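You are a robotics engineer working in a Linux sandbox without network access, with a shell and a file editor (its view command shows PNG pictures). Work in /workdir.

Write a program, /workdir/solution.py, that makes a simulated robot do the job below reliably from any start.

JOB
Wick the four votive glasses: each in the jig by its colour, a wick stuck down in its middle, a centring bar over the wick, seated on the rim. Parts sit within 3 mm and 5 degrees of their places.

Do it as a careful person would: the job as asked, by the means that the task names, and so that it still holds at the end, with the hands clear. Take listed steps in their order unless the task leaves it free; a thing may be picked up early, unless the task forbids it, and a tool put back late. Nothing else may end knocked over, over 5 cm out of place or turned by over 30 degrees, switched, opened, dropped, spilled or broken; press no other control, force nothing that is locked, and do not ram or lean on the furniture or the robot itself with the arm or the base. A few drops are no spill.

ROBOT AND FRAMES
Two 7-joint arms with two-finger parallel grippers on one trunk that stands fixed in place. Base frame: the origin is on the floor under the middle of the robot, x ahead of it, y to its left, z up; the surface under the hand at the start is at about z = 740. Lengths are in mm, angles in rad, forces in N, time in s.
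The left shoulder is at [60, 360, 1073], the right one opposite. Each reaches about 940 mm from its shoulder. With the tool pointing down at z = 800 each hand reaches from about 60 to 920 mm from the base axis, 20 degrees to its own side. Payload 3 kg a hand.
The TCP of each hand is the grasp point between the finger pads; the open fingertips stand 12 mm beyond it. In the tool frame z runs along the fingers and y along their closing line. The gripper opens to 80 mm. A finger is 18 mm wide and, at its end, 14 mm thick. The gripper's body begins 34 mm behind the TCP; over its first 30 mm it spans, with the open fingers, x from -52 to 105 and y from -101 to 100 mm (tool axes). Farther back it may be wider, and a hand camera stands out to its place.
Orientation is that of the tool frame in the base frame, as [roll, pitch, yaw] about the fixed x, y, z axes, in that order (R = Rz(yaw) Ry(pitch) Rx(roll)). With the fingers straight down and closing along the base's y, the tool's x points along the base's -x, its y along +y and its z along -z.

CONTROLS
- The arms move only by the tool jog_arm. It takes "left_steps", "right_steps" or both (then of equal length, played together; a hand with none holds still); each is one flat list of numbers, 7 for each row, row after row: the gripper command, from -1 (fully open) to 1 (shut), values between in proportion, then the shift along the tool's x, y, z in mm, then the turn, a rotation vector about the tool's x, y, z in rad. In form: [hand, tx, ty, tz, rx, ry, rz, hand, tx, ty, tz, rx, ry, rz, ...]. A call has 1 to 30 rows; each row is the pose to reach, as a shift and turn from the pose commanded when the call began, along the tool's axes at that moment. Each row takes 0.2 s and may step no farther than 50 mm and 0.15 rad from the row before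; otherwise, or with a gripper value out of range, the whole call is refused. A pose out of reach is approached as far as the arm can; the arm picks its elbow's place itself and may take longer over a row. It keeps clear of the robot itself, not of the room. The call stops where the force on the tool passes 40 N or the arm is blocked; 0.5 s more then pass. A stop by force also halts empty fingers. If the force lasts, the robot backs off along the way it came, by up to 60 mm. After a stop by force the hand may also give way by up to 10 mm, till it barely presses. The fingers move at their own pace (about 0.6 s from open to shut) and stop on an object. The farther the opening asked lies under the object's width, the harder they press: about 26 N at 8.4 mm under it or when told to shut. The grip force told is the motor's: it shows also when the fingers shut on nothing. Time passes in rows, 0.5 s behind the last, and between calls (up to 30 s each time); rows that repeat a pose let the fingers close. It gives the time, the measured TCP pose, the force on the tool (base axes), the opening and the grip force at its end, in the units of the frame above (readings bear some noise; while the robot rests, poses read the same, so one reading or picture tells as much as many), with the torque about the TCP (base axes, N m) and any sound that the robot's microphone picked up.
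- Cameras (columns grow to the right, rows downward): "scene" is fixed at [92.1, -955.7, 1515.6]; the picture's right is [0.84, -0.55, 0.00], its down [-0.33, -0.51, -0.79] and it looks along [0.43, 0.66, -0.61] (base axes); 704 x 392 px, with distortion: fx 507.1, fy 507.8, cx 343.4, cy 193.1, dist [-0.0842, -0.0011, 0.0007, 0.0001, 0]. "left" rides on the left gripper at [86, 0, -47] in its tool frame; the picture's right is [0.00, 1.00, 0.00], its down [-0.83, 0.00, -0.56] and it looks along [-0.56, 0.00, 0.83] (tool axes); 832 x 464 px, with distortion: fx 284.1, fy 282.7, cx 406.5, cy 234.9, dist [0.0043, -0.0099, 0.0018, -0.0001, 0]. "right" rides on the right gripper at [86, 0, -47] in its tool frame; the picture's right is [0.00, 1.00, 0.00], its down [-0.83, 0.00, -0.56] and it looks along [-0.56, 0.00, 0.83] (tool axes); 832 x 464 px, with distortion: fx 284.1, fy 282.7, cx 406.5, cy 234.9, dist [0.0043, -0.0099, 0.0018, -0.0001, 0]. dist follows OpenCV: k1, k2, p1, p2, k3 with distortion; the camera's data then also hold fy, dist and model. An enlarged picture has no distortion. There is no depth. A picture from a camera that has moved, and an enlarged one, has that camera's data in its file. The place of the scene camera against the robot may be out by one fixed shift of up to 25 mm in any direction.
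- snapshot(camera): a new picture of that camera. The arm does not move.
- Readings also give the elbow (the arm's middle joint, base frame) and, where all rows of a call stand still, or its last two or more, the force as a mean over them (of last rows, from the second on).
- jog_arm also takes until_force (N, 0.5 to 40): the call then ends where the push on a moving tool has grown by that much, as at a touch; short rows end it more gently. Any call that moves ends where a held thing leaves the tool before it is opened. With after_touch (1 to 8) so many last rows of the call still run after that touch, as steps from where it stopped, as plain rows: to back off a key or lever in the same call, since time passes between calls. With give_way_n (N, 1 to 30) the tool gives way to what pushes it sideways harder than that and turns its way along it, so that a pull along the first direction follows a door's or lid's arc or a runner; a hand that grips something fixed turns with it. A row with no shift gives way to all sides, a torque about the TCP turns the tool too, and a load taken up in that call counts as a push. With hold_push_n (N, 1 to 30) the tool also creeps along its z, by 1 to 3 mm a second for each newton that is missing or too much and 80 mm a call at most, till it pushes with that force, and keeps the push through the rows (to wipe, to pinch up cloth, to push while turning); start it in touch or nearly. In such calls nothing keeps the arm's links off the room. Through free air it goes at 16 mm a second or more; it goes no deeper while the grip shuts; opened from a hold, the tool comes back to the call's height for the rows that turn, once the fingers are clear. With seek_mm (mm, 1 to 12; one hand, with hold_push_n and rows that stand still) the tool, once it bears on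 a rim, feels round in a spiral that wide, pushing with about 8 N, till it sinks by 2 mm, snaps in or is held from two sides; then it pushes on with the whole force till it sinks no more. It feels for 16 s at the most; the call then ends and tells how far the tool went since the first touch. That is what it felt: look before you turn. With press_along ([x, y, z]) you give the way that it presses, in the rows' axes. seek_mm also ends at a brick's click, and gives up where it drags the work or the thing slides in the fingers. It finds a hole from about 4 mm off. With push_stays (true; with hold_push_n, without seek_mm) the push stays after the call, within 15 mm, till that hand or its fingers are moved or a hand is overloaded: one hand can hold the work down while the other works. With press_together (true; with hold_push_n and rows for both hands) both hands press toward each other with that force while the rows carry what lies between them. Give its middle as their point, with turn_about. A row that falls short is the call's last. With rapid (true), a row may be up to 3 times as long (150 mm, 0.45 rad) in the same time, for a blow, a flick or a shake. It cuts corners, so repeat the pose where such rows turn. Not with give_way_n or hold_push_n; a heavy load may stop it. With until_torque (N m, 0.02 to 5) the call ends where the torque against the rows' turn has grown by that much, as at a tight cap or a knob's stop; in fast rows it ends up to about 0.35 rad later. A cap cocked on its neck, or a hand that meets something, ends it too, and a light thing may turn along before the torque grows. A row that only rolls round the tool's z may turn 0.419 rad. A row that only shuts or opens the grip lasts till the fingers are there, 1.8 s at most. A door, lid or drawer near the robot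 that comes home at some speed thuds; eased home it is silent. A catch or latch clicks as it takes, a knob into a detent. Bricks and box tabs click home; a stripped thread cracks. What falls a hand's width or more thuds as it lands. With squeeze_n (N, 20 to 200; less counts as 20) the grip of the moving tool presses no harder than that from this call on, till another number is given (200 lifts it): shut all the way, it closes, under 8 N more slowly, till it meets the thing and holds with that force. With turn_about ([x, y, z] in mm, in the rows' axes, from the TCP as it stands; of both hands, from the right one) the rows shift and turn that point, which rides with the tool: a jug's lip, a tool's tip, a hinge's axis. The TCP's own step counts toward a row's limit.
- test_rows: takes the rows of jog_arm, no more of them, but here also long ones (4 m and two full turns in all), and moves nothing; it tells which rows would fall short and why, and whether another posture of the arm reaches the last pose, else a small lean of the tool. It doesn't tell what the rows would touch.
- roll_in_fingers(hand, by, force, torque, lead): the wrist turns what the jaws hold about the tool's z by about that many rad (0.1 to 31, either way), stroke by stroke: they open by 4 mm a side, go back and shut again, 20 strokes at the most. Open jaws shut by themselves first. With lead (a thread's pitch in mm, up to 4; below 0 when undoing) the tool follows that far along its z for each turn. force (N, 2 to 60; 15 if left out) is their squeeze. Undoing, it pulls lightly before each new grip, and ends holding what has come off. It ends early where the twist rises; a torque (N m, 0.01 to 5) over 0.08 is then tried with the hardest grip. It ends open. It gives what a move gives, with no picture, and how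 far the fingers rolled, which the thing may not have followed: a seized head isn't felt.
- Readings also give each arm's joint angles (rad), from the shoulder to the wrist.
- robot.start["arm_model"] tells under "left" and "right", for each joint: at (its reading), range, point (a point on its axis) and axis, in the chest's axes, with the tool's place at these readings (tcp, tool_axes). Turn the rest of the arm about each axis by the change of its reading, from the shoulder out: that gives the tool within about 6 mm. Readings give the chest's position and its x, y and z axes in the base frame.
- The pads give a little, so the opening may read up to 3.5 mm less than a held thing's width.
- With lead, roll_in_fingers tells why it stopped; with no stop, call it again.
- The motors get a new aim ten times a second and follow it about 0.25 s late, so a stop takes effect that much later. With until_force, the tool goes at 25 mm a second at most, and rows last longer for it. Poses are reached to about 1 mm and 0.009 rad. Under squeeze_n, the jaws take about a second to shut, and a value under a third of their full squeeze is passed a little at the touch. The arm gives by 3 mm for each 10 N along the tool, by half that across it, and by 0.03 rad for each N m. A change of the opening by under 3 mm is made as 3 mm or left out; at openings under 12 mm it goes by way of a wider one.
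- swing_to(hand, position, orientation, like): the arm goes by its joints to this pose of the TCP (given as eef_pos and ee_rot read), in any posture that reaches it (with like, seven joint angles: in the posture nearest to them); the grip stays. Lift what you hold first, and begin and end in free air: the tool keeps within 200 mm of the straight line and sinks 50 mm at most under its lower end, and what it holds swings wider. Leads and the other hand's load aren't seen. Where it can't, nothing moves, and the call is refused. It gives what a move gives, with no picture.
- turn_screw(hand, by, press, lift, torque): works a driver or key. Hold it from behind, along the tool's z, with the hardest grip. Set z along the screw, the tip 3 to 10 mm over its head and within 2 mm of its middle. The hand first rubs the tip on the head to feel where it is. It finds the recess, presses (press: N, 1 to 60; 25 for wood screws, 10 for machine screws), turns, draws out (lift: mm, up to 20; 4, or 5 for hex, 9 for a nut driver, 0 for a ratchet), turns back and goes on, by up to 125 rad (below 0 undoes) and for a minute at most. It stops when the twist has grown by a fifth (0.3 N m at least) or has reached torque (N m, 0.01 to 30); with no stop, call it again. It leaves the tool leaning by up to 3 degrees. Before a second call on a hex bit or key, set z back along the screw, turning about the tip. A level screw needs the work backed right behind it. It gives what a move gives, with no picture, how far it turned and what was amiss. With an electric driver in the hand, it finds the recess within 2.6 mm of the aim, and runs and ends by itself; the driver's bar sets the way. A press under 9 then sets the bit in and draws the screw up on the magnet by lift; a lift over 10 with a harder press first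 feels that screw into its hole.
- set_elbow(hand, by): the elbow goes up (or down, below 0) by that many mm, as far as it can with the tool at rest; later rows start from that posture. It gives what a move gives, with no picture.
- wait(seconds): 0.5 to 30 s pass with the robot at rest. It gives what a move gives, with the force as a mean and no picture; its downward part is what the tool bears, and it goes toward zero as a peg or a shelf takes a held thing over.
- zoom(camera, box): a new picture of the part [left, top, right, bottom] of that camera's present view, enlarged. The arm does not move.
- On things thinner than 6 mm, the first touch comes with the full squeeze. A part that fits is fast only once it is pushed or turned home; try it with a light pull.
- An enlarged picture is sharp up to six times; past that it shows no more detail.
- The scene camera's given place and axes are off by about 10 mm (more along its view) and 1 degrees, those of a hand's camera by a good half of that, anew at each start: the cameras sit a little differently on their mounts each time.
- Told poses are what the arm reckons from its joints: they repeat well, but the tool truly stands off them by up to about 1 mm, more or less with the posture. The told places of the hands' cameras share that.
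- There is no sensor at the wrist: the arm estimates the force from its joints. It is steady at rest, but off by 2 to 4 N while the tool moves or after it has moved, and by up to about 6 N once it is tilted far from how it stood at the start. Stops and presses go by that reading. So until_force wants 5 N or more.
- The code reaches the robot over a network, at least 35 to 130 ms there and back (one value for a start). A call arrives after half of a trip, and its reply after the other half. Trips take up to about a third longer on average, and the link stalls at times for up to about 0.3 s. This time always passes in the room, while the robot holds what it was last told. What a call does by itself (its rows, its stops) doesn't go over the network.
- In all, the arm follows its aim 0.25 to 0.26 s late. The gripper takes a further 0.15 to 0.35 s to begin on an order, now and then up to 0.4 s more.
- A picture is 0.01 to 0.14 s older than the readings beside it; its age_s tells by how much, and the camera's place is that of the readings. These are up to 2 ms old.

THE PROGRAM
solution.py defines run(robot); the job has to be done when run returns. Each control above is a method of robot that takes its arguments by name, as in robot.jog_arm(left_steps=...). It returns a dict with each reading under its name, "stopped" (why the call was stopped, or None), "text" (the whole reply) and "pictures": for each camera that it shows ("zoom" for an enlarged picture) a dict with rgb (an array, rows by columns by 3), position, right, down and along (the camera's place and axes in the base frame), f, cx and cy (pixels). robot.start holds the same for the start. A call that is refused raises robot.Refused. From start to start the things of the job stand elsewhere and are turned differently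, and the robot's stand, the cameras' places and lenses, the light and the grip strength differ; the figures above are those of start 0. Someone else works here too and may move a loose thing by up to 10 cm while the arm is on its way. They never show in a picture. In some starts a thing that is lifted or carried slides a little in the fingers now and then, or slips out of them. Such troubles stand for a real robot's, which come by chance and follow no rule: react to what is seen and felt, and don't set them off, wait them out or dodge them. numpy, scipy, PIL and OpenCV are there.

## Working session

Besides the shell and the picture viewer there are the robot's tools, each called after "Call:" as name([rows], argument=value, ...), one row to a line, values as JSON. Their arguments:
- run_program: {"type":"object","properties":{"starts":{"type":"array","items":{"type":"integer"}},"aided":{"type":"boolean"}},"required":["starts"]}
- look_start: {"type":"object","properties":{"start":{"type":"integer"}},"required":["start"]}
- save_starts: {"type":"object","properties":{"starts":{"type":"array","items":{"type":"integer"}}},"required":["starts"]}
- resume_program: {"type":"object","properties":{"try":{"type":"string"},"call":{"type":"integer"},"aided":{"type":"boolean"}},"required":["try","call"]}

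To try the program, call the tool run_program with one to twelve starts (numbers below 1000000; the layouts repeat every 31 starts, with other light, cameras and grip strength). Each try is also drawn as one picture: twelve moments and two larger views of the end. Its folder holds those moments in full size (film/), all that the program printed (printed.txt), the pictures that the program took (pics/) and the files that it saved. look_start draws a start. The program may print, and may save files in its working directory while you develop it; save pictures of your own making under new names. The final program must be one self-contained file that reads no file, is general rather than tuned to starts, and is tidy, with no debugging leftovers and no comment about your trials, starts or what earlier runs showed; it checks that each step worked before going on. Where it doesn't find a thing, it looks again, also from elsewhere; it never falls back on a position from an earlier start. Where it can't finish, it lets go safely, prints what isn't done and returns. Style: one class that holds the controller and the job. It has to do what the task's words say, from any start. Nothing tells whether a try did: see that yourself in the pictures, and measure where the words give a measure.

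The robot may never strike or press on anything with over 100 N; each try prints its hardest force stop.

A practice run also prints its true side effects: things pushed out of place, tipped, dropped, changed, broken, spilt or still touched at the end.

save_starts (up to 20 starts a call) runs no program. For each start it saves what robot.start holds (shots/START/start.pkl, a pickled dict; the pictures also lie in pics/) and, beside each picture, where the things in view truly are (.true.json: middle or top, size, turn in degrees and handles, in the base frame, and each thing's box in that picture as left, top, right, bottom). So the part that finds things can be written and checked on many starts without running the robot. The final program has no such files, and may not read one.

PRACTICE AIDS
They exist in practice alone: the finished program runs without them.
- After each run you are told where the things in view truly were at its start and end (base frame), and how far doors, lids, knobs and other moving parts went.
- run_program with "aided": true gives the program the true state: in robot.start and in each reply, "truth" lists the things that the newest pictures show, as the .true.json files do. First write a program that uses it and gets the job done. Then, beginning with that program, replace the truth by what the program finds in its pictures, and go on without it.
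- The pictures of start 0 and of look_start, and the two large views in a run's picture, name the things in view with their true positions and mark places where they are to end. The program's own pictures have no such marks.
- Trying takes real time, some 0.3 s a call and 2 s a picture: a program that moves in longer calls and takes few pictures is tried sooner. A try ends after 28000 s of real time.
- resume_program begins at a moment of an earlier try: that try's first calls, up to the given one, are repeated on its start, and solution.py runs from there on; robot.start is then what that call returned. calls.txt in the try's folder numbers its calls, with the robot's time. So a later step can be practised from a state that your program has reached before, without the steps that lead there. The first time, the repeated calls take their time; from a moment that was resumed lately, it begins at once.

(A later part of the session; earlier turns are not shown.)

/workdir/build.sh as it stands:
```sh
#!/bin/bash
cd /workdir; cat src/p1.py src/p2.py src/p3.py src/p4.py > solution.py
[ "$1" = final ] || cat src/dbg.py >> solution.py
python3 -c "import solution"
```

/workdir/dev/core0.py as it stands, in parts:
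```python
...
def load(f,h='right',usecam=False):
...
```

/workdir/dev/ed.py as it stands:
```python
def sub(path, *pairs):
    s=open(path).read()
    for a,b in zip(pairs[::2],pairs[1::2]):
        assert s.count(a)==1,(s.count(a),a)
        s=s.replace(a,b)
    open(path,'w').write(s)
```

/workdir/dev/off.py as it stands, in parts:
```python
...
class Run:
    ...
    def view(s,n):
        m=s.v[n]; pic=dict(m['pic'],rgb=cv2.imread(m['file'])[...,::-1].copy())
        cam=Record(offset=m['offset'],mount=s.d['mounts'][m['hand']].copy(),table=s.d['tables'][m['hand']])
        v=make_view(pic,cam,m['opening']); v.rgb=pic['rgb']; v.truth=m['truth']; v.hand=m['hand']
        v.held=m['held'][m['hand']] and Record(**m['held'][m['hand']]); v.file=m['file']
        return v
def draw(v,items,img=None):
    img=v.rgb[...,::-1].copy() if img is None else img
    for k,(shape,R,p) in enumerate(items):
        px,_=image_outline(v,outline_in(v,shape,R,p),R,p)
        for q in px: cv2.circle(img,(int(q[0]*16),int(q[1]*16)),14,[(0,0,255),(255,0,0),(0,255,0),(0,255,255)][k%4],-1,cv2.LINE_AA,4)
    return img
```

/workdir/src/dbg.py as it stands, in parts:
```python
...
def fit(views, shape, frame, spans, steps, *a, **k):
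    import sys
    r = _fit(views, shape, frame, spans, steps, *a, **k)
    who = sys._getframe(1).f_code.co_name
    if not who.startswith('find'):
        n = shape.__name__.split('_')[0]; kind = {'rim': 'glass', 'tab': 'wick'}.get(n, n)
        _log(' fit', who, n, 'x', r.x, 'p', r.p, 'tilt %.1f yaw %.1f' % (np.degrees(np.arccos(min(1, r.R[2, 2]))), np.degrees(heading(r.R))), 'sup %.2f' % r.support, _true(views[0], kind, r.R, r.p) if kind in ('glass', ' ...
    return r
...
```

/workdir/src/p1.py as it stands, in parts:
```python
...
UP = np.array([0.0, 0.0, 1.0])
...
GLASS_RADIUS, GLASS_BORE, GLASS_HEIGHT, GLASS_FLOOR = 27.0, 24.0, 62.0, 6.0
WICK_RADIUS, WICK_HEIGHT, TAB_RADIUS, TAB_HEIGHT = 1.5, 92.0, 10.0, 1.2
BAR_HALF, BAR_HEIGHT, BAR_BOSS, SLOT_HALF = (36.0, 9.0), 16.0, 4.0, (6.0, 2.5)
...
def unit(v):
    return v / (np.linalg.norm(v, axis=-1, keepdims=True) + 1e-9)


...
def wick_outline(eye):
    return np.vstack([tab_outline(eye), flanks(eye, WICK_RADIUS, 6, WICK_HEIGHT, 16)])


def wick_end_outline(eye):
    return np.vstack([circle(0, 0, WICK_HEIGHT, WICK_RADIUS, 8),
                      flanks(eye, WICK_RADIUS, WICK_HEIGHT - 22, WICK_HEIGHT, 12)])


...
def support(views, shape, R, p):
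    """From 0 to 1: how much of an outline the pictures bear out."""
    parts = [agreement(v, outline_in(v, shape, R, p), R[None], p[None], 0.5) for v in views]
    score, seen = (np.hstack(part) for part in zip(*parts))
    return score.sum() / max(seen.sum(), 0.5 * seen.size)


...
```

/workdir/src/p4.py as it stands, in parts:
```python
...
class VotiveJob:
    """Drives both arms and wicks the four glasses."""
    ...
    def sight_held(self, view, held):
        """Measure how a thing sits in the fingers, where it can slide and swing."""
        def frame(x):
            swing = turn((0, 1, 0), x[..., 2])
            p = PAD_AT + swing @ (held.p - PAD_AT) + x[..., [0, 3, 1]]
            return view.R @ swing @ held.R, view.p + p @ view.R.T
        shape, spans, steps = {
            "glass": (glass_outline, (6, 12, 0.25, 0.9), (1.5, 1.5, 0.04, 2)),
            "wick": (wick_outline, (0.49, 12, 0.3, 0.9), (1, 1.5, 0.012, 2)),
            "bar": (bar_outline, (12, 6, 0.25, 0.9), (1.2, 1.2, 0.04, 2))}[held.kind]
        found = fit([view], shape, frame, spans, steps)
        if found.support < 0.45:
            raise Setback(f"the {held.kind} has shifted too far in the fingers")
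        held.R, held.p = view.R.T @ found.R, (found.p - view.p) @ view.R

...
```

View /tmp/a.png

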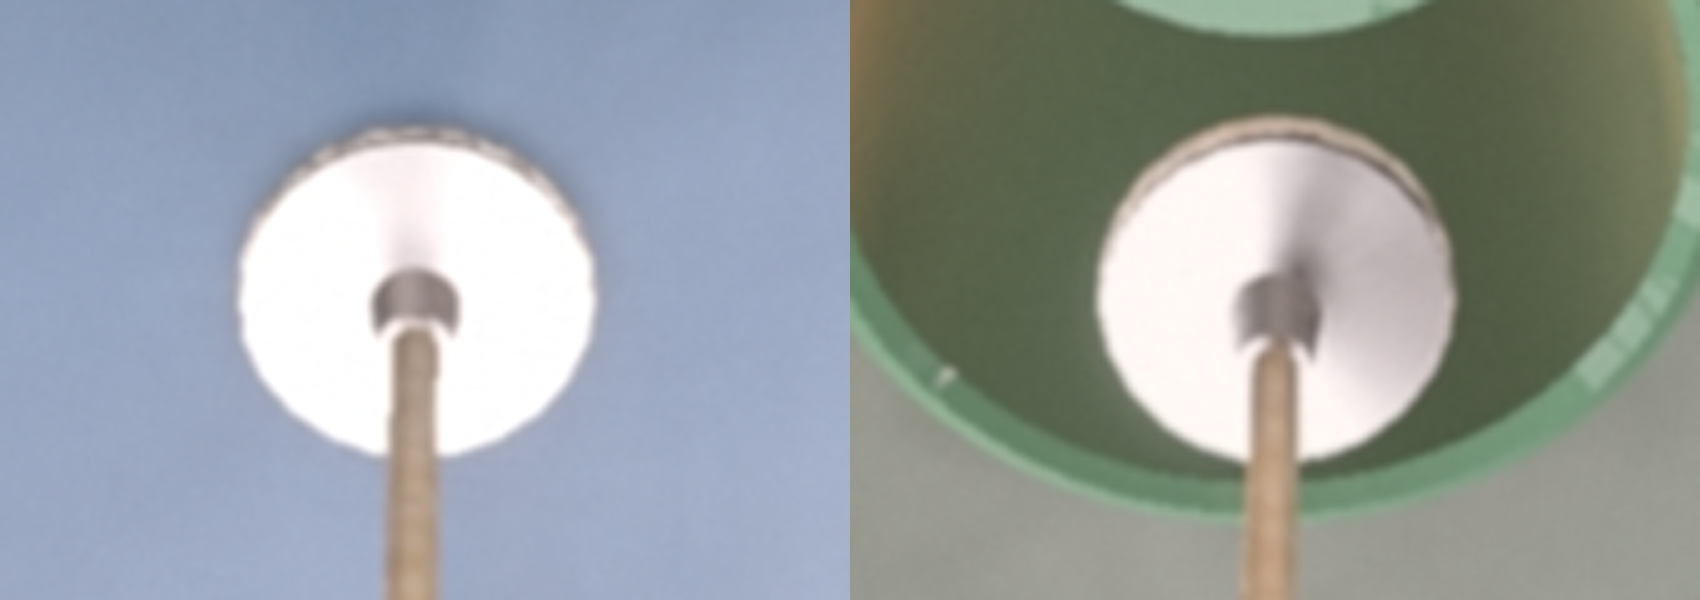

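```bash
cd /workdir; cat > dev/t1.py <<'EOF'
from off import *
r=Run(11)
ims=[]
for n in (114,120,145,151):
    v=r.view(n); print(n,v.file,v.focal,v.centre,v.p)
    T=[t for t in v.truth if 'wick' in t['name']]
    print(T[0])
    ims.append(draw(v,[(wick_outline,np.eye(3),np.array(t['centre'])-46*UP) for t in T]))
cv2.imwrite('/tmp/a.png',np.vstack([np.hstack(ims[:2]),np.hstack(ims[2:])]))
EOF
python3 dev/t1.py
```

```text
114 runs/011_start0/pics/140_zoom.png [682.9 682.9] [415.9 200.3] [ 610.78 -497.24  869.82]
{'name': 'votive wick', 'centre': [611.0, -497.0, 790.0], 'size': [20.0, 20.0, 92.0], 'yaw': -85.0, 'tilt': 0, 'foot_top_z': [744.0, 836.0]}
120 runs/011_start0/pics/147_zoom.png [603.9 603.9] [423.3 158.1] [ 619.79 -125.51  906.89]
{'name': 'votive wick', 'centre': [618.0, -126.0, 873.0], 'size': [20.0, 20.0, 92.0], 'yaw': -52.0, 'tilt': 0, 'foot_top_z': [827.0, 919.0]}
145 runs/011_start0/pics/175_zoom.png [679.3 679.3] [418.3 199.3] [ 453.11 -136.19  868.76]
{'name': 'votive wick', 'centre': [455.0, -138.0, 786.0], 'size': [20.0, 20.0, 92.0], 'yaw': -41.0, 'tilt': 0, 'foot_top_z': [740.0, 832.0]}
151 runs/011_start0/pics/181_zoom.png [601.1 601.1] [419.  163.7] [ 620.49 -126.53  908.09]
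{'name': 'votive wick', 'centre': [623.0, -126.0, 870.0], 'size': [20.0, 20.0, 92.0], 'yaw': -51.0, 'tilt': 0, 'foot_top_z': [824.0, 916.0]}
```

View /tmp/a.png

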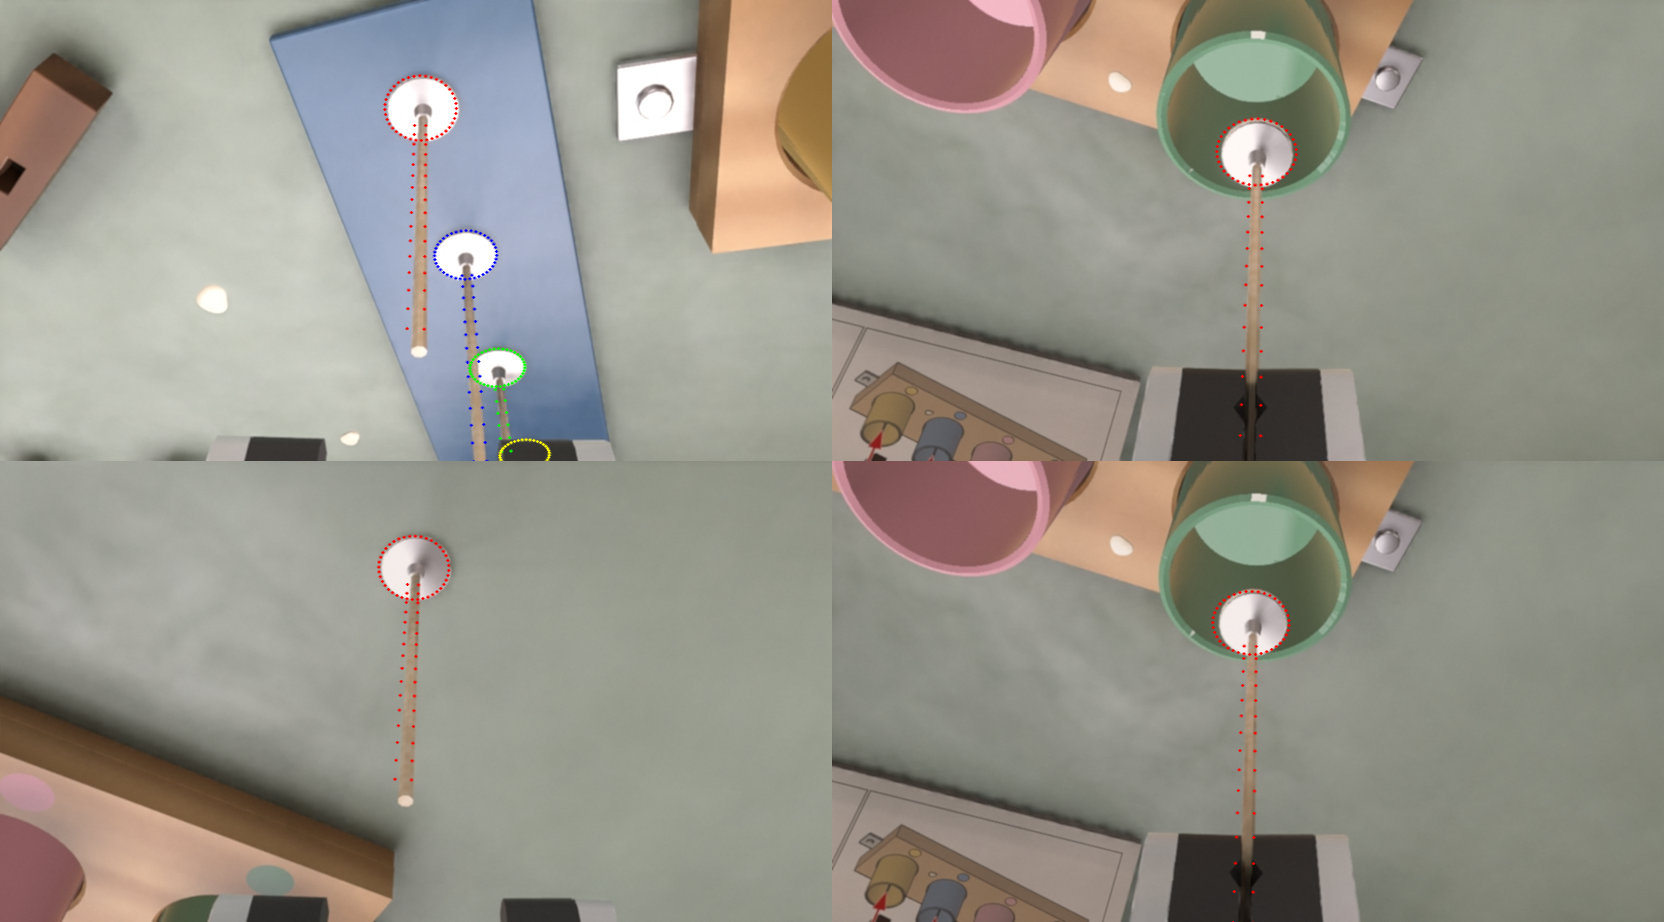

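```bash
cd /workdir; python3 - <<'EOF'
import sys; sys.path.insert(0,'dev')
from ed import sub
sub('src/p1.py','WICK_RADIUS, WICK_HEIGHT, TAB_RADIUS, TAB_HEIGHT = 1.5, 92.0, 10.0, 1.2','WICK_RADIUS, WICK_HEIGHT, TAB_RADIUS, TAB_HEIGHT = 1.3, 92.0, 10.0, 1.5',
'''def wick_end_outline(eye):''','''def pinched_wick_outline(eye):
    """A wick looks narrower between the fingers."""
    across = unit(np.cross(UP, eye))
    narrow = np.eye(3) - 0.12 * np.outer(across, across)
    return (wick_outline(eye).reshape(-1, 3) @ narrow).reshape(-1, 6)


def wick_end_outline(eye):''')
sub('src/p4.py','"wick": (wick_outline, (0.49, 12, 0.3, 0.9), (1, 1.5, 0.012, 2)),','"wick": (pinched_wick_outline, (0.1, 0.1, 0.4, 2), (1, 1, 0.012, 1)),')
sub('src/dbg.py',"{'rim': 'glass', 'tab': 'wick'}","{'rim': 'glass', 'tab': 'wick', 'pinched': 'wick'}")
EOF
cat > dev/t1.py <<'EOF'
from off import *
r=Run(11)
for n in (120,151):
    v=r.view(n); h=v.held; print(h.p); VotiveJob.sight_held(None,v,h); print(h.p,h.R[:,2], support([v],pinched_wick_outline,v.R@h.R,v.p+v.R@h.p))
EOF
python3 dev/t1.py; ./build.sh
```

```text
[ 0.37 -0.   80.2 ]
[ 0.77  0.23 80.2 ] [-0.01 -0.   -1.  ] 0.9135643250803674
[-0.14  0.   80.2 ]
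[ 0.6  0.3 80.2] [-0.01 -0.   -1.  ] 0.905982512522129
```

Call:
run_program(starts=[1,6,20,26], aided=true)

```text
start 1: the program crashed; ended at 335 s after 183 calls; force stops 0; side effects: none; picture: runs/012_start1/film.png
truly, at the start (base frame, mm): green votive glass middle [549.0, 232.0, 771.0], turned 51.0 degrees; votive wick middle [579.0, -471.0, 790.0], turned -73.0 degrees; centring bar middle [680.0, -700.0, 748.0], turned 73.0 degrees; pink votive glass middle [525.0, 30.0, 771.0], turned -106.0 degrees; votive wick middle [631.0, -456.0, 790.0], turned -73.0 degrees; centring bar middle [643.0, -613.0, 748.0], turned -57.0 degrees; blue votive glass middle [524.0, 130.0, 771.0], turned 72.0 degrees; votive wick middle [682.0, -440.0, 790.0], turned -73.0 degrees; centring bar middle [820.0, -518.0, 748.0], turned -74.0 degrees; yellow votive glass middle [697.0, 76.0, 771.0], turned 55.0 degrees; votive wick middle [734.0, -425.0, 790.0], turned -73.0 degrees; centring bar middle [764.0, -647.0, 748.0], turned 71.0 degrees; leaflet middle [912.0, -118.0, 873.0], turned -102.0 degrees; release board middle [656.0, -448.0, 742.0], turned -73.0 degrees
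truly, at the end (base frame, mm): green votive glass middle [619.0, -77.0, 779.0], turned 21.0 degrees; votive wick middle [619.0, -77.0, 800.0], turned -34.0 degrees; centring bar middle [680.0, -700.0, 748.0], turned 73.0 degrees; pink votive glass middle [619.0, -161.0, 779.0], turned -127.0 degrees; votive wick middle [620.0, -162.0, 800.0], turned -44.0 degrees; centring bar middle [643.0, -613.0, 748.0], turned -57.0 degrees; blue votive glass middle [620.0, -246.0, 779.0], turned 51.0 degrees; votive wick middle [621.0, -246.0, 800.0], turned -54.0 degrees; centring bar middle [820.0, -518.0, 748.0], turned -74.0 degrees; yellow votive glass middle [621.0, -329.0, 779.0], turned 25.0 degrees; votive wick middle [621.0, -330.0, 800.0], turned -64.0 degrees; centring bar middle [764.0, -647.0, 748.0], turned 71.0 degrees; release board middle [656.0, -448.0, 742.0], turned -73.0 degrees
Giving up: the controller broke the call off; the robot may have moved.
Traceback (most recent call last):
  File "solution.py", line 1287, in run
    _S.job = VotiveJob(_Proxy(robot)); _S.job.run()
                                       ~~~~~~~~~~^^
  File "solution.py", line 1202, in run
    self.travel(hand, HOME[hand])
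    ~~~~~~~~~~~^^^^^^^^^^^^^^^^^^
  File "solution.py", line 819, in travel
    self.move(hand, np.vstack([path, goal]), 24.0 if arm.held else 40.0)
    ~~~~~~~~~^^^^^^^^^^^^^^^^^^^^^^^^^^^^^^^^^^^^^^^^^^^^^^^^^^^^^^^^^^^
  File "solution.py", line 722, in move
    raise Setback(f"the {hand} arm fell short")
<run_path>.Setback: the right arm fell short

start 6: the program crashed; ended at 325 s after 181 calls; force stops 0; side effects: none; picture: runs/012_start6/film.png
truly, at the start (base frame, mm): green votive glass middle [675.0, 212.0, 771.0], turned 166.0 degrees; votive wick middle [472.0, -434.0, 790.0], turned -122.0 degrees; centring bar middle [479.0, -721.0, 748.0], turned -158.0 degrees; pink votive glass middle [579.0, 72.0, 771.0], turned 21.0 degrees; votive wick middle [518.0, -463.0, 790.0], turned -122.0 degrees; centring bar middle [612.0, -688.0, 748.0], turned -114.0 degrees; blue votive glass middle [539.0, 173.0, 771.0], turned 49.0 degrees; votive wick middle [564.0, -491.0, 790.0], turned -122.0 degrees; centring bar middle [682.0, -627.0, 748.0], turned 99.0 degrees; yellow votive glass middle [605.0, -16.0, 771.0], turned -179.0 degrees; votive wick middle [610.0, -520.0, 790.0], turned -122.0 degrees; centring bar middle [869.0, -598.0, 748.0], turned -111.0 degrees; leaflet middle [857.0, -187.0, 873.0], turned -81.0 degrees; release board middle [540.0, -477.0, 742.0], turned -122.0 degrees
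truly, at the end (base frame, mm): green votive glass middle [620.0, -127.0, 779.0], turned 136.0 degrees; votive wick middle [620.0, -127.0, 800.0], turned -93.0 degrees; centring bar middle [479.0, -721.0, 748.0], turned -158.0 degrees; pink votive glass middle [620.0, -211.0, 779.0], turned -8.0 degrees; votive wick middle [619.0, -212.0, 800.0], turned -103.0 degrees; centring bar middle [612.0, -688.0, 748.0], turned -114.0 degrees; blue votive glass middle [621.0, -296.0, 779.0], turned 19.0 degrees; votive wick middle [620.0, -296.0, 800.0], turned -103.0 degrees; centring bar middle [682.0, -627.0, 748.0], turned 99.0 degrees; yellow votive glass middle [619.0, -379.0, 779.0], turned 150.0 degrees; votive wick middle [619.0, -379.0, 800.0], turned -108.0 degrees; centring bar middle [869.0, -598.0, 748.0], turned -111.0 degrees
Giving up: the controller broke the call off; the robot may have moved.
Traceback (most recent call last):
  File "solution.py", line 1287, in run
    _S.job = VotiveJob(_Proxy(robot)); _S.job.run()
                                       ~~~~~~~~~~^^
  File "solution.py", line 1202, in run
    self.travel(hand, HOME[hand])
    ~~~~~~~~~~~^^^^^^^^^^^^^^^^^^
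  File "solution.py", line 819, in travel
    self.move(hand, np.vstack([path, goal]), 24.0 if arm.held else 40.0)
    ~~~~~~~~~^^^^^^^^^^^^^^^^^^^^^^^^^^^^^^^^^^^^^^^^^^^^^^^^^^^^^^^^^^^
  File "solution.py", line 722, in move
    raise Setback(f"the {hand} arm fell short")
<run_path>.Setback: the right arm fell short

start 20: the program crashed; ended at 440 s after 251 calls; force stops 0; side effects: none; picture: runs/012_start20/film.png
truly, at the start (base frame, mm): green votive glass middle [800.0, 133.0, 771.0], turned 122.0 degrees; votive wick middle [504.0, -532.0, 790.0], turned -76.0 degrees; centring bar middle [480.0, -634.0, 748.0], turned 98.0 degrees; pink votive glass middle [478.0, -164.0, 771.0], turned 43.0 degrees; votive wick middle [556.0, -519.0, 790.0], turned -76.0 degrees; centring bar middle [750.0, -529.0, 748.0], turned -97.0 degrees; blue votive glass middle [541.0, 135.0, 771.0], turned 18.0 degrees; votive wick middle [608.0, -505.0, 790.0], turned -76.0 degrees; centring bar middle [616.0, -679.0, 748.0], turned -95.0 degrees; yellow votive glass middle [759.0, -55.0, 771.0], turned 9.0 degrees; votive wick middle [661.0, -492.0, 790.0], turned -76.0 degrees; centring bar middle [825.0, -623.0, 748.0], turned -120.0 degrees; release board middle [581.0, -512.0, 742.0], turned -76.0 degrees; leaflet middle [919.0, -349.0, 873.0], turned -86.0 degrees
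truly, at the end (base frame, mm): green votive glass middle [620.0, -127.0, 779.0], turned 103.0 degrees; votive wick middle [620.0, -127.0, 800.0], turned -39.0 degrees; centring bar middle [620.0, -127.0, 814.0], turned 179.0 degrees; pink votive glass middle [620.0, -211.0, 779.0], turned 23.0 degrees; votive wick middle [619.0, -212.0, 800.0], turned -50.0 degrees; centring bar middle [619.0, -296.0, 814.0], turned 0.0 degrees; blue votive glass middle [620.0, -296.0, 779.0], turned -3.0 degrees; votive wick middle [620.0, -295.0, 800.0], turned -56.0 degrees; centring bar middle [620.0, -211.0, 814.0], turned 0.0 degrees; yellow votive glass middle [620.0, -378.0, 779.0], turned -41.0 degrees; votive wick middle [619.0, -379.0, 800.0], turned -66.0 degrees; centring bar middle [463.0, -93.0, 748.0], turned -151.0 degrees; release board middle [581.0, -512.0, 742.0], turned -76.0 degrees
Looking again: the bar has shifted too far in the fingers.
Giving up: the controller broke the call off; the robot may have moved.
Traceback (most recent call last):
  File "solution.py", line 1287, in run
    _S.job = VotiveJob(_Proxy(robot)); _S.job.run()
                                       ~~~~~~~~~~^^
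  File "solution.py", line 1202, in run
    self.travel(hand, HOME[hand])
    ~~~~~~~~~~~^^^^^^^^^^^^^^^^^^
  File "solution.py", line 819, in travel
    self.move(hand, np.vstack([path, goal]), 24.0 if arm.held else 40.0)
    ~~~~~~~~~^^^^^^^^^^^^^^^^^^^^^^^^^^^^^^^^^^^^^^^^^^^^^^^^^^^^^^^^^^^
  File "solution.py", line 722, in move
    raise Setback(f"the {hand} arm fell short")
<run_path>.Setback: the right arm fell short

start 26: the program crashed; ended at 342 s after 195 calls; force stops 0; side effects: none; picture: runs/012_start26/film.png
truly, at the start (base frame, mm): green votive glass middle [720.0, 123.0, 771.0], turned 27.0 degrees; votive wick middle [600.0, -573.0, 790.0], turned -90.0 degrees; centring bar middle [447.0, -584.0, 748.0], turned -5.0 degrees; pink votive glass middle [431.0, -66.0, 771.0], turned -33.0 degrees; votive wick middle [654.0, -573.0, 790.0], turned -90.0 degrees; centring bar middle [632.0, -658.0, 748.0], turned -4.0 degrees; blue votive glass middle [550.0, -36.0, 771.0], turned -80.0 degrees; votive wick middle [708.0, -573.0, 790.0], turned -90.0 degrees; centring bar middle [731.0, -667.0, 748.0], turned -94.0 degrees; yellow votive glass middle [641.0, -4.0, 771.0], turned 3.0 degrees; votive wick middle [762.0, -573.0, 790.0], turned -90.0 degrees; centring bar middle [851.0, -753.0, 748.0], turned 51.0 degrees; leaflet middle [823.0, -307.0, 873.0], turned -91.0 degrees; release board middle [680.0, -573.0, 742.0], turned -90.0 degrees
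truly, at the end (base frame, mm): green votive glass middle [620.0, -177.0, 779.0], turned 7.0 degrees; votive wick middle [620.0, -177.0, 800.0], turned -49.0 degrees; centring bar middle [620.0, -178.0, 814.0], turned 0.0 degrees; pink votive glass middle [620.0, -261.0, 779.0], turned -63.0 degrees; votive wick middle [620.0, -262.0, 800.0], turned -61.0 degrees; centring bar middle [620.0, -261.0, 814.0], turned 0.0 degrees; blue votive glass middle [620.0, -346.0, 779.0], turned -79.0 degrees; votive wick middle [619.0, -346.0, 800.0], turned -70.0 degrees; centring bar middle [731.0, -667.0, 748.0], turned -94.0 degrees; yellow votive glass middle [620.0, -429.0, 779.0], turned -57.0 degrees; votive wick middle [620.0, -430.0, 800.0], turned -120.0 degrees; centring bar middle [851.0, -753.0, 748.0], turned 51.0 degrees; release board middle [680.0, -573.0, 742.0], turned -90.0 degrees; leaflet middle [823.0, -307.0, 873.0], turned -91.0 degrees
Giving up: the controller broke the call off; the robot may have moved.
Traceback (most recent call last):
  File "solution.py", line 1287, in run
    _S.job = VotiveJob(_Proxy(robot)); _S.job.run()
                                       ~~~~~~~~~~^^
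  File "solution.py", line 1202, in run
    self.travel(hand, HOME[hand])
    ~~~~~~~~~~~^^^^^^^^^^^^^^^^^^
  File "solution.py", line 819, in travel
    self.move(hand, np.vstack([path, goal]), 24.0 if arm.held else 40.0)
    ~~~~~~~~~^^^^^^^^^^^^^^^^^^^^^^^^^^^^^^^^^^^^^^^^^^^^^^^^^^^^^^^^^^^
  File "solution.py", line 722, in move
    raise Setback(f"the {hand} arm fell short")
<run_path>.Setback: the right arm fell short
```

```bash
cd /workdir; for s in 1 6 20 26; do grep -B7 Traceback runs/012_start$s/log.txt | cut -c1-200; tail -1 runs/012_start$s/log.txt; done; tail -4 runs/012_start1/calls.txt
```

```text
[179 325s]   jog right 6  [621.4, -329.8, 877.5] F [-0.3, 1.0, -2.5] w 14.9 0.0 q [-0.44  0.38  0.49  2.17 -0.28  0.67  0.24]
[180 327s]   jog right 5  [688.2, -328.2, 891.6] F [-0.6, 0.3, -1.3] w 14.9 0.0 q [-0.32  0.67  0.45  1.6  -0.26  1.24  0.21]
[181 327s]  fit sight_rim rim x [0.41 0.23] p [ 620.99 -328.96  748.  ] tilt 0.0 yaw 0.0 sup 0.92 ERR [-0.01  0.04  0.  ] truetilt 0
[181 327s]  fit stick_wick tab x [ 0.38 -0.5 ] p [ 621.37 -329.46  754.  ] tilt 0.0 yaw 0.0 sup 0.97 ERR [0.37 0.54 0.  ] truetilt 0
[181 327s] > lay_bar [yellow blue pink green]
[181 327s] > pick right bar[ 642.72 -613.44  740.  ]
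[183 335s]   jog right 12  [352.5, -439.3, 873.9] F [-0.1, 0.3, -2.4] w 14.9 0.1 q [ 0.26 -0.37 -0.71  3.03 -1.19  0.41  1.68] MSG right hand out of reach, approached as far as the arm can: row 10 (ro
[183 335s] Traceback (most recent call last):
[183 335s] END 8 real 5817 cpu 19
[177 315s]   jog right 6  [619.1, -378.9, 878.8] F [-1.2, -0.4, -4.2] w 14.6 0.2 q [-0.36  0.34  0.33  2.18 -0.18  0.65  0.1 ]
[178 317s]   jog right 5  [686.8, -378.5, 892.1] F [-2.3, -2.4, -0.7] w 14.6 0.1 q [-0.27  0.64  0.3   1.6  -0.19  1.24  0.09]
[179 317s]  fit sight_rim rim x [0.14 0.08] p [ 618.75 -378.4   748.  ] tilt 0.0 yaw 0.0 sup 0.96 ERR [-0.25  0.6   0.  ] truetilt 0
[179 317s]  fit stick_wick tab x [-0.57  0.14] p [ 618.18 -378.25  754.  ] tilt 0.0 yaw 0.0 sup 0.98 ERR [-0.82  0.75  0.  ] truetilt 0
[179 317s] > lay_bar [yellow blue pink green]
[179 317s] > pick right bar[ 478.41 -720.41  740.  ]
[181 325s]   jog right 12  [216.3, -959.7, 889.7] F [-0.3, -0.3, 0.5] w 14.6 0.0 q [-1.58  0.48  0.22  1.9   0.25  0.85 -1.94]
[181 325s] Traceback (most recent call last):
[181 325s] END 8 real 5502 cpu 19
[244 423s]   jog right 2  [450.2, -259.2, 1089.9] F [-0.1, 0.1, 1.0] w 80.1 0.1 q [-0.25 -0.51  0.45  2.48  0.24  1.14  0.05]
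[246 426s]   jog right 11  [620.3, -541.0, 1034.9] F [0.4, 0.7, 1.8] w 80.1 0.1 q [-0.48  0.24  0.2   1.82 -0.1   1.23 -0.24]
[248 428s]   jog right 7  [440.1, -560.2, 1035.5] F [0.2, 1.1, 1.4] w 80.1 0.1 q [-0.62 -0.24  0.15  2.4  -0.04  1.11 -0.45]
[249 428s] found bar[459.4  -93.03 740.  ]2.47
[249 428s] > lay_bar [yellow]
[249 428s] > pick right bar[459.4  -93.03 740.  ]
[251 440s]   jog right 5  [388.7, -437.9, 1036.3] F [0.0, 0.5, 0.7] w 80.1 0.1 q [-0.43 -0.65  0.2   2.77  0.14  1.   -0.41]
[251 440s] Traceback (most recent call last):
[251 440s] END 11 real 7601 cpu 34
[190 331s] > let_go right 50
[191 332s]   jog right 2  [620.5, -261.4, 824.8] F [-0.6, -0.3, 0.9] w 29.6 0.2 q [-0.08  0.47  0.25  2.15 -0.23  0.54  0.34]
[192 334s]   jog right 7  [620.0, -261.2, 874.5] F [-0.2, 0.4, -1.7] w 29.6 0.0 q [-0.1   0.36  0.28  2.16 -0.17  0.63  0.3 ]
[193 334s]  fit sight bar x [ 0.25 -0.03  0.  ] p [ 620.13 -261.25  806.  ] tilt 0.0 yaw -0.4 sup 0.79 ERR [ 0.13 -0.25  0.  ] truetilt 0 dyaw -0.4
[193 334s] > lay_bar [yellow blue]
[193 334s] > pick right bar[ 729.98 -667.7   740.  ]
[195 342s]   jog right 12  [507.0, -424.5, 984.5] F [-0.3, 0.9, -1.3] w 29.6 0.0 q [-0.07 -0.16 -0.07  2.5  -0.01  0.81  1.5 ]
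[195 342s] Traceback (most recent call last):
[195 342s] END 10 real 7862 cpu 23
179 325.4 s jog_arm
180 326.9 s jog_arm
181 327.0 s zoom
182 335.2 s jog_arm
```

View /workdir/runs/012_start6/film.png

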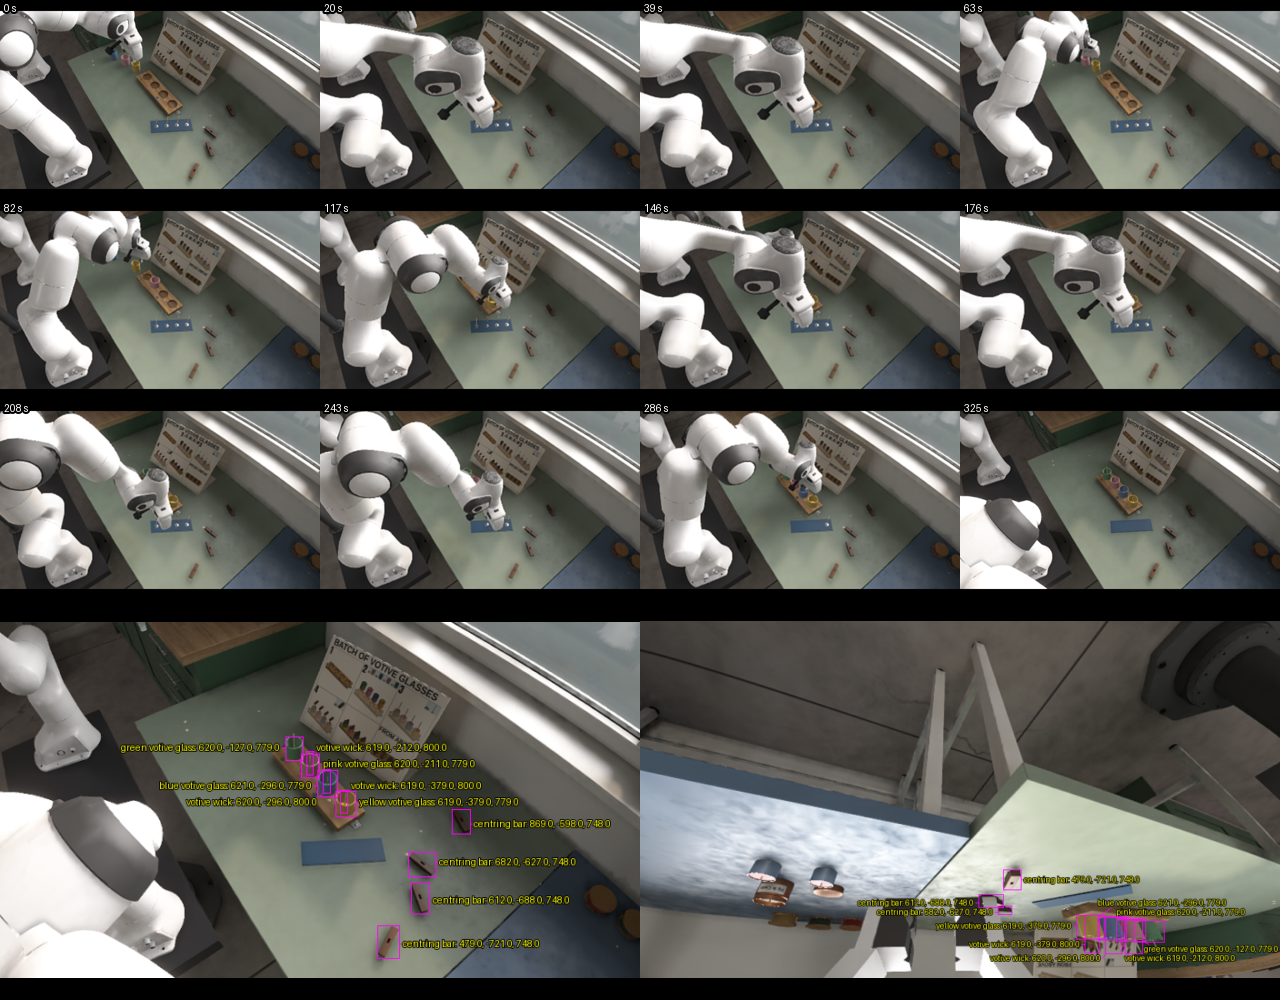

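```bash
cd /workdir; cat > dev/timing.py <<'EOF'
import sys,glob,os,pickle,re
for d in sys.argv[1:]:
    D=pickle.load(open(d+'/dbg.pkl','rb'))
    files=sorted([f for f in glob.glob(d+'/pics/*.png') if not os.path.basename(f).startswith('000')],key=lambda f:int(os.path.basename(f).split('_')[0]))[2:]
    T={int(l.split()[0]):float(l.split()[1]) for l in open(d+'/calls.txt') if l[0].isdigit()}
    t0=os.stat(d+'/solution.py').st_ctime
    print(d,' '.join(f"{T[v['n']]:.0f}:{os.stat(f).st_ctime-t0:.0f}" for v,f in list(zip(D['views'],files))[::2]),'end',os.stat(d+'/log.txt').st_ctime-t0)
EOF
python3 dev/timing.py runs/011* runs/012*; grep -n 'stick_wick \[\|lay_bar \[' runs/012_start20/log.txt runs/012_start1/log.txt
```

```text
runs/011_start0 4:8 10:16 20:27 27:36 33:44 40:52 45:59 68:88 82:104 101:133 116:149 125:160 130:167 155:203 174:226 194:256 211:280 236:317 246:330 260:351 292:409 302:422 307:430 329:467 354:510 363:523 377:545 410:598 419:609 424:618 end 630.2434782981873
runs/012_start1 4:11 10:22 20:36 27:47 34:57 41:68 46:77 69:119 104:183 124:213 149:242 165:259 203:300 216:315 241:398 258:686 275:1200 300:2384 314:3357 end 5818.186454772949
runs/012_start20 4:11 10:21 19:36 26:48 32:57 40:69 44:79 66:117 82:142 120:194 132:212 152:242 172:265 189:283 214:313 231:330 249:450 272:910 285:1206 305:1748 327:2369 346:2936 361:3604 381:4528 396:5275 417:6312 426:6860 end 7601.787191867828
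runs/012_start26 5:12 11:23 20:37 28:49 34:58 42:70 47:79 70:119 83:139 103:170 122:197 138:216 157:244 179:266 198:289 223:361 238:584 256:1074 280:2211 298:3418 313:4845 334:6971 end 7863.139689683914
runs/012_start6 4:11 11:23 20:37 27:48 33:58 41:69 46:78 71:122 84:141 122:208 142:234 155:250 194:289 206:305 231:378 247:627 266:1136 289:2223 303:3170 end 5503.384434938431
runs/012_start20/log.txt:121:[105 180s] > stick_wick [yellow blue pink green]
runs/012_start20/log.txt:148:[125 214s] > stick_wick [yellow blue pink]
runs/012_start20/log.txt:173:[143 244s] > stick_wick [yellow blue]
runs/012_start20/log.txt:198:[161 272s] > stick_wick [yellow]
runs/012_start20/log.txt:223:[179 298s] > lay_bar [yellow blue pink green]
runs/012_start20/log.txt:241:[193 326s] > lay_bar [yellow blue pink]
runs/012_start20/log.txt:259:[207 355s] > lay_bar [yellow blue]
runs/012_start20/log.txt:277:[221 381s] > lay_bar [yellow]
runs/012_start20/log.txt:309:[249 428s] > lay_bar [yellow]
runs/012_start1/log.txt:125:[108 210s] > stick_wick [yellow blue pink green]
runs/012_start1/log.txt:151:[127 241s] > stick_wick [yellow blue pink]
runs/012_start1/log.txt:176:[145 271s] > stick_wick [yellow blue]
runs/012_start1/log.txt:201:[163 300s] > stick_wick [yellow]
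runs/012_start1/log.txt:226:[181 327s] > lay_bar [yellow blue pink green]
```

```bash
cd /workdir; cat > dev/timing.py <<'EOF'
import sys,glob,os,pickle,re
for d in sys.argv[1:]:
    D=pickle.load(open(d+'/dbg.pkl','rb'))
    files=sorted([f for f in glob.glob(d+'/pics/*.png') if not os.path.basename(f).startswith('000')],key=lambda f:int(os.path.basename(f).split('_')[0]))
    files=files[len(files)-len(D['views']):]
    T={int(l.split()[0]):float(l.split()[1]) for l in open(d+'/calls.txt') if l[0].isdigit()}
    t0=os.stat(d+'/solution.py').st_ctime
    ev=[];cur=None;first=None
    for l in open(d+'/log.txt'):
        m=re.match(r'\[(\d+) \d+s\] > (\w+)',l)
        if m and m[2] in('stick_wick','lay_bar'): cur=m[2][-4:]; first=first or int(m[1])
        if m and m[2]=='let_go' and cur: ev.append((int(m[1]),cur))
    P=[(v['n'],T[v['n']],os.stat(f).st_ctime-t0) for v,f in zip(D['views'],files)]
    print(d,' '.join(''.join(f'<{e.upper()}>' for n,e in ev if a[0]<n<=b[0])+f"{(b[2]-a[2])/(b[1]-a[1]):.0f}x@{b[2]:.0f}" for a,b in zip(P,P[1:]) if first and a[0]>=first and b[1]-a[1]>1))
EOF
python3 dev/timing.py runs/012*; for d in runs/00*; do echo $d $(( $(stat -c %Z $d/printed.txt) - $(stat -c %Z $d/solution.py) )) $(tail -1 $d/calls.txt); done; sed -n 148,173p runs/012_start20/log.txt | cut -c1-170;  sed -n 134,147p runs/012_start20/log.txt | cut -c1-170
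```

```text
runs/012_start1 1x@315 1x@328 <WICK>5x@398 13x@466 19x@686 <WICK>25x@1022 41x@1200 43x@1642 <WICK>52x@2384 66x@2648 73x@3357 <WICK>108x@4819
runs/012_start20 1x@283 1x@296 <WICK>1x@313 1x@318 1x@330 <WICK>5x@394 12x@450 19x@642 <WICK>20x@910 21x@984 25x@1206 <WICK>27x@1561 27x@1748 29x@2116 <_BAR>28x@2369 29x@2563 31x@2936 <_BAR>41x@3317 46x@3604 45x@4082 <_BAR>51x@4528 45x@4758 50x@5275 <_BAR>50x@6191 55x@6312 55x@6687 60x@6860 54x@6974
runs/012_start26 1x@253 1x@266 <WICK>1x@283 1x@289 1x@302 <WICK>4x@361 12x@418 16x@584 <WICK>24x@919 37x@1074 42x@1514 <WICK>51x@2211 60x@2557 72x@3418 <_BAR>94x@4265 89x@4845 99x@6005 <_BAR>106x@6971
runs/012_start6 1x@305 1x@318 <WICK>4x@378 11x@436 18x@627 <WICK>25x@971 37x@1136 39x@1532 <WICK>51x@2223 63x@2490 70x@3170 <WICK>105x@4598
runs/003_start0 27 20 11.2 s zoom
runs/004_start0 122 36 50.3 s zoom
runs/005_start0 105 58 48.7 s zoom
runs/005_start31 105 58 47.7 s zoom
runs/005_start62 105 58 49.6 s zoom
runs/006_start0 152 64 77.6 s snapshot
runs/007_start0 168 79 93.1 s snapshot
runs/008_start0 135 57 106.8 s jog_arm
runs/009_start0 64 40 71.0 s zoom
[125 214s] > stick_wick [yellow blue pink]
[125 214s] > pick right wick[ 555.91 -518.84  744.  ]
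[126 218s]   jog right 14  [555.4, -519.3, 869.0] F [1.6, -0.3, 1.4] w 14.6 0.1 q [-0.53  0.26  0.21  2.33 -0.09  0.56  0.1 ]
[127 220s]   jog right 2  [555.6, -519.1, 868.9] F [1.7, -0.1, 1.2] w 23.7 0.0 q [-0.53  0.26  0.21  2.33 -0.09  0.56  0.1 ]
[128 220s]  fit sight wick x [0.08 0.75] p [ 555.99 -518.09  744.  ] tilt 0.0 yaw 0.0 sup 0.94 ERR [-0.01  0.91  0.  ] truetilt 0
[129 221s]   jog right 3  [556.0, -518.1, 856.2] F [-0.2, 0.8, 1.3] w 23.7 0.1 q [-0.52  0.29  0.2   2.33 -0.1   0.53  0.11]
[130 224s]   jog right 12 {'until_force': 8.0} [556.3, -517.2, 824.3] F [1.0, 0.6, 1.6] w 23.7 0.1 q [-0.5   0.37  0.18  2.32 -0.13  0.46  0.13]
[131 226s]   jog right 2  [556.2, -517.5, 824.2] F [0.5, 0.0, 1.0] w 1.6 36.4 q [-0.49  0.37  0.17  2.32 -0.15  0.46  0.15]
[131 226s] picked [ 556.17 -517.57  824.2    -0.35    0.      0.  ] held [ 0.  -0.  80.2] w 1.6
[132 227s]   jog right 3  [556.4, -517.1, 839.1] F [1.2, -1.1, 0.3] w 1.6 36.8 q [-0.5   0.33  0.18  2.33 -0.13  0.49  0.14]
[133 231s]   jog right 17  [619.9, -210.7, 907.8] F [-0.8, -1.8, 1.9] w 1.6 37.5 q [-0.19  0.35  0.46  2.1  -0.22  0.74  0.24]
[134 231s]  fit sight_rim rim x [0.07 0.02] p [ 619.89 -210.35  748.  ] tilt 0.0 yaw 0.0 sup 0.87 ERR [-0.11  0.65  0.  ] truetilt 0
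[134 231s]  fit sight_held pinched x [-0.01  0.   -0.    0.54] p [ 619.77 -209.94  827.65] tilt 0.1 yaw 9.7 sup 0.90 ERR [-0.18  1.   -0.35] truetilt 0
[135 232s]   jog right 4  [620.0, -211.1, 896.4] F [-0.1, 0.1, 1.8] w 1.6 37.3 q [-0.18  0.37  0.45  2.1  -0.24  0.72  0.25]
[136 234s]   jog right 7  [620.3, -211.0, 848.1] F [-0.4, -0.1, 1.1] w 1.6 37.3 q [-0.14  0.47  0.4   2.1  -0.3   0.63  0.29]
[137 236s]   jog right 9 {'until_force': 5.5} [620.2, -211.5, 833.8] F [1.1, 0.0, 2.6] w 1.6 37.5 q [-0.13  0.5   0.38  2.1  -0.32  0.6   0.3 ] TOUCH
[137 236s] > press right 8
[138 238s]   jog right 8 {'hold_push_n': 8} [621.2, -211.3, 833.2] F [2.0, -0.1, 10.9] w 1.6 36.8 q [-0.13  0.5   0.38  2.1  -0.32  0.6   0.3 ]
[139 239s]   jog right 3  [620.3, -211.4, 834.3] F [0.0, -0.8, 1.6] w 1.6 37.0 q [-0.13  0.5   0.38  2.1  -0.31  0.6   0.3 ]
[139 239s] > let_go right 45
[140 241s]   jog right 2  [620.2, -211.3, 834.3] F [0.5, -1.8, 0.4] w 14.6 0.1 q [-0.13  0.5   0.38  2.1  -0.32  0.6   0.29]
[141 242s]   jog right 6  [620.2, -210.8, 879.5] F [0.9, -0.1, 0.5] w 14.6 0.1 q [-0.16  0.4   0.42  2.1  -0.25  0.69  0.25]
[142 244s]   jog right 5  [687.2, -199.1, 892.0] F [-0.2, -0.1, 1.0] w 14.6 0.0 q [-0.06  0.72  0.39  1.5  -0.23  1.28  0.21]
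[143 244s]  fit sight_rim rim x [-0.19  0.11] p [ 619.7  -210.23  748.  ] tilt 0.0 yaw 0.0 sup 0.98 ERR [-0.3   0.77  0.  ] truetilt 0
[143 244s]  fit stick_wick tab x [-1.11 -0.6 ] p [ 618.59 -210.83  754.  ] tilt 0.0 yaw 0.0 sup 0.98 ERR [-0.41  1.17  0.  ] truetilt 0
[143 244s] > stick_wick [yellow blue]
[116 201s]  fit sight_rim rim x [-0.62  0.12] p [ 619.24 -125.97  748.  ] tilt 0.0 yaw 0.0 sup 0.81 ERR [-0.76  1.03  0.  ] truetilt 0
[116 201s]  fit sight_held pinched x [-0.01 -0.    0.    0.57] p [ 620.65 -125.56  829.09] tilt 0.1 yaw 19.8 sup 0.87 ERR [-0.4   1.38  0.09] truetilt 0
[117 202s]   jog right 4  [619.9, -126.7, 896.3] F [1.9, 0.2, 1.1] w 1.6 37.0 q [-0.08  0.45  0.5   2.   -0.31  0.76  0.25]
[118 204s]   jog right 7  [619.2, -126.7, 848.6] F [0.6, 1.1, 0.7] w 1.6 36.9 q [-0.04  0.54  0.45  2.   -0.37  0.68  0.29]
[119 206s]   jog right 9 {'until_force': 5.5} [619.3, -126.1, 833.6] F [1.2, 1.2, 1.9] w 1.6 37.2 q [-0.03  0.57  0.43  1.99 -0.38  0.65  0.3 ] TOUCH
[119 206s] > press right 8
[120 208s]   jog right 8 {'hold_push_n': 8} [619.6, -126.0, 833.6] F [-0.6, 0.4, 7.8] w 1.6 36.4 q [-0.03  0.57  0.43  1.99 -0.38  0.66  0.3 ]
[121 210s]   jog right 3  [619.3, -126.6, 833.6] F [2.6, 2.1, 0.3] w 1.6 36.7 q [-0.03  0.57  0.43  1.99 -0.38  0.65  0.3 ]
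[121 210s] > let_go right 45
[122 211s]   jog right 2  [619.3, -126.6, 833.6] F [2.4, 2.1, 0.3] w 14.6 0.1 q [-0.03  0.57  0.43  1.99 -0.38  0.65  0.3 ]
[123 213s]   jog right 6  [619.0, -127.1, 878.8] F [1.7, 0.8, 1.8] w 14.6 0.1 q [-0.06  0.48  0.47  2.   -0.32  0.73  0.26]
[124 214s]   jog right 5  [683.6, -103.2, 892.4] F [2.1, 2.4, 1.3] w 14.6 0.0 q [ 0.08  0.82  0.43  1.33 -0.29  1.36  0.19]
[125 214s]  fit sight_rim rim x [-0.4   0.12] p [ 618.84 -125.85  748.  ] tilt 0.0 yaw 0.0 sup 0.96 ERR [-1.16  1.15  0.  ] truetilt 0
[125 214s]  fit stick_wick tab x [-0.23  0.09] p [ 618.61 -125.76  754.  ] tilt 0.0 yaw 0.0 sup 0.94 ERR [-1.39  1.24  0.  ] truetilt 0
```

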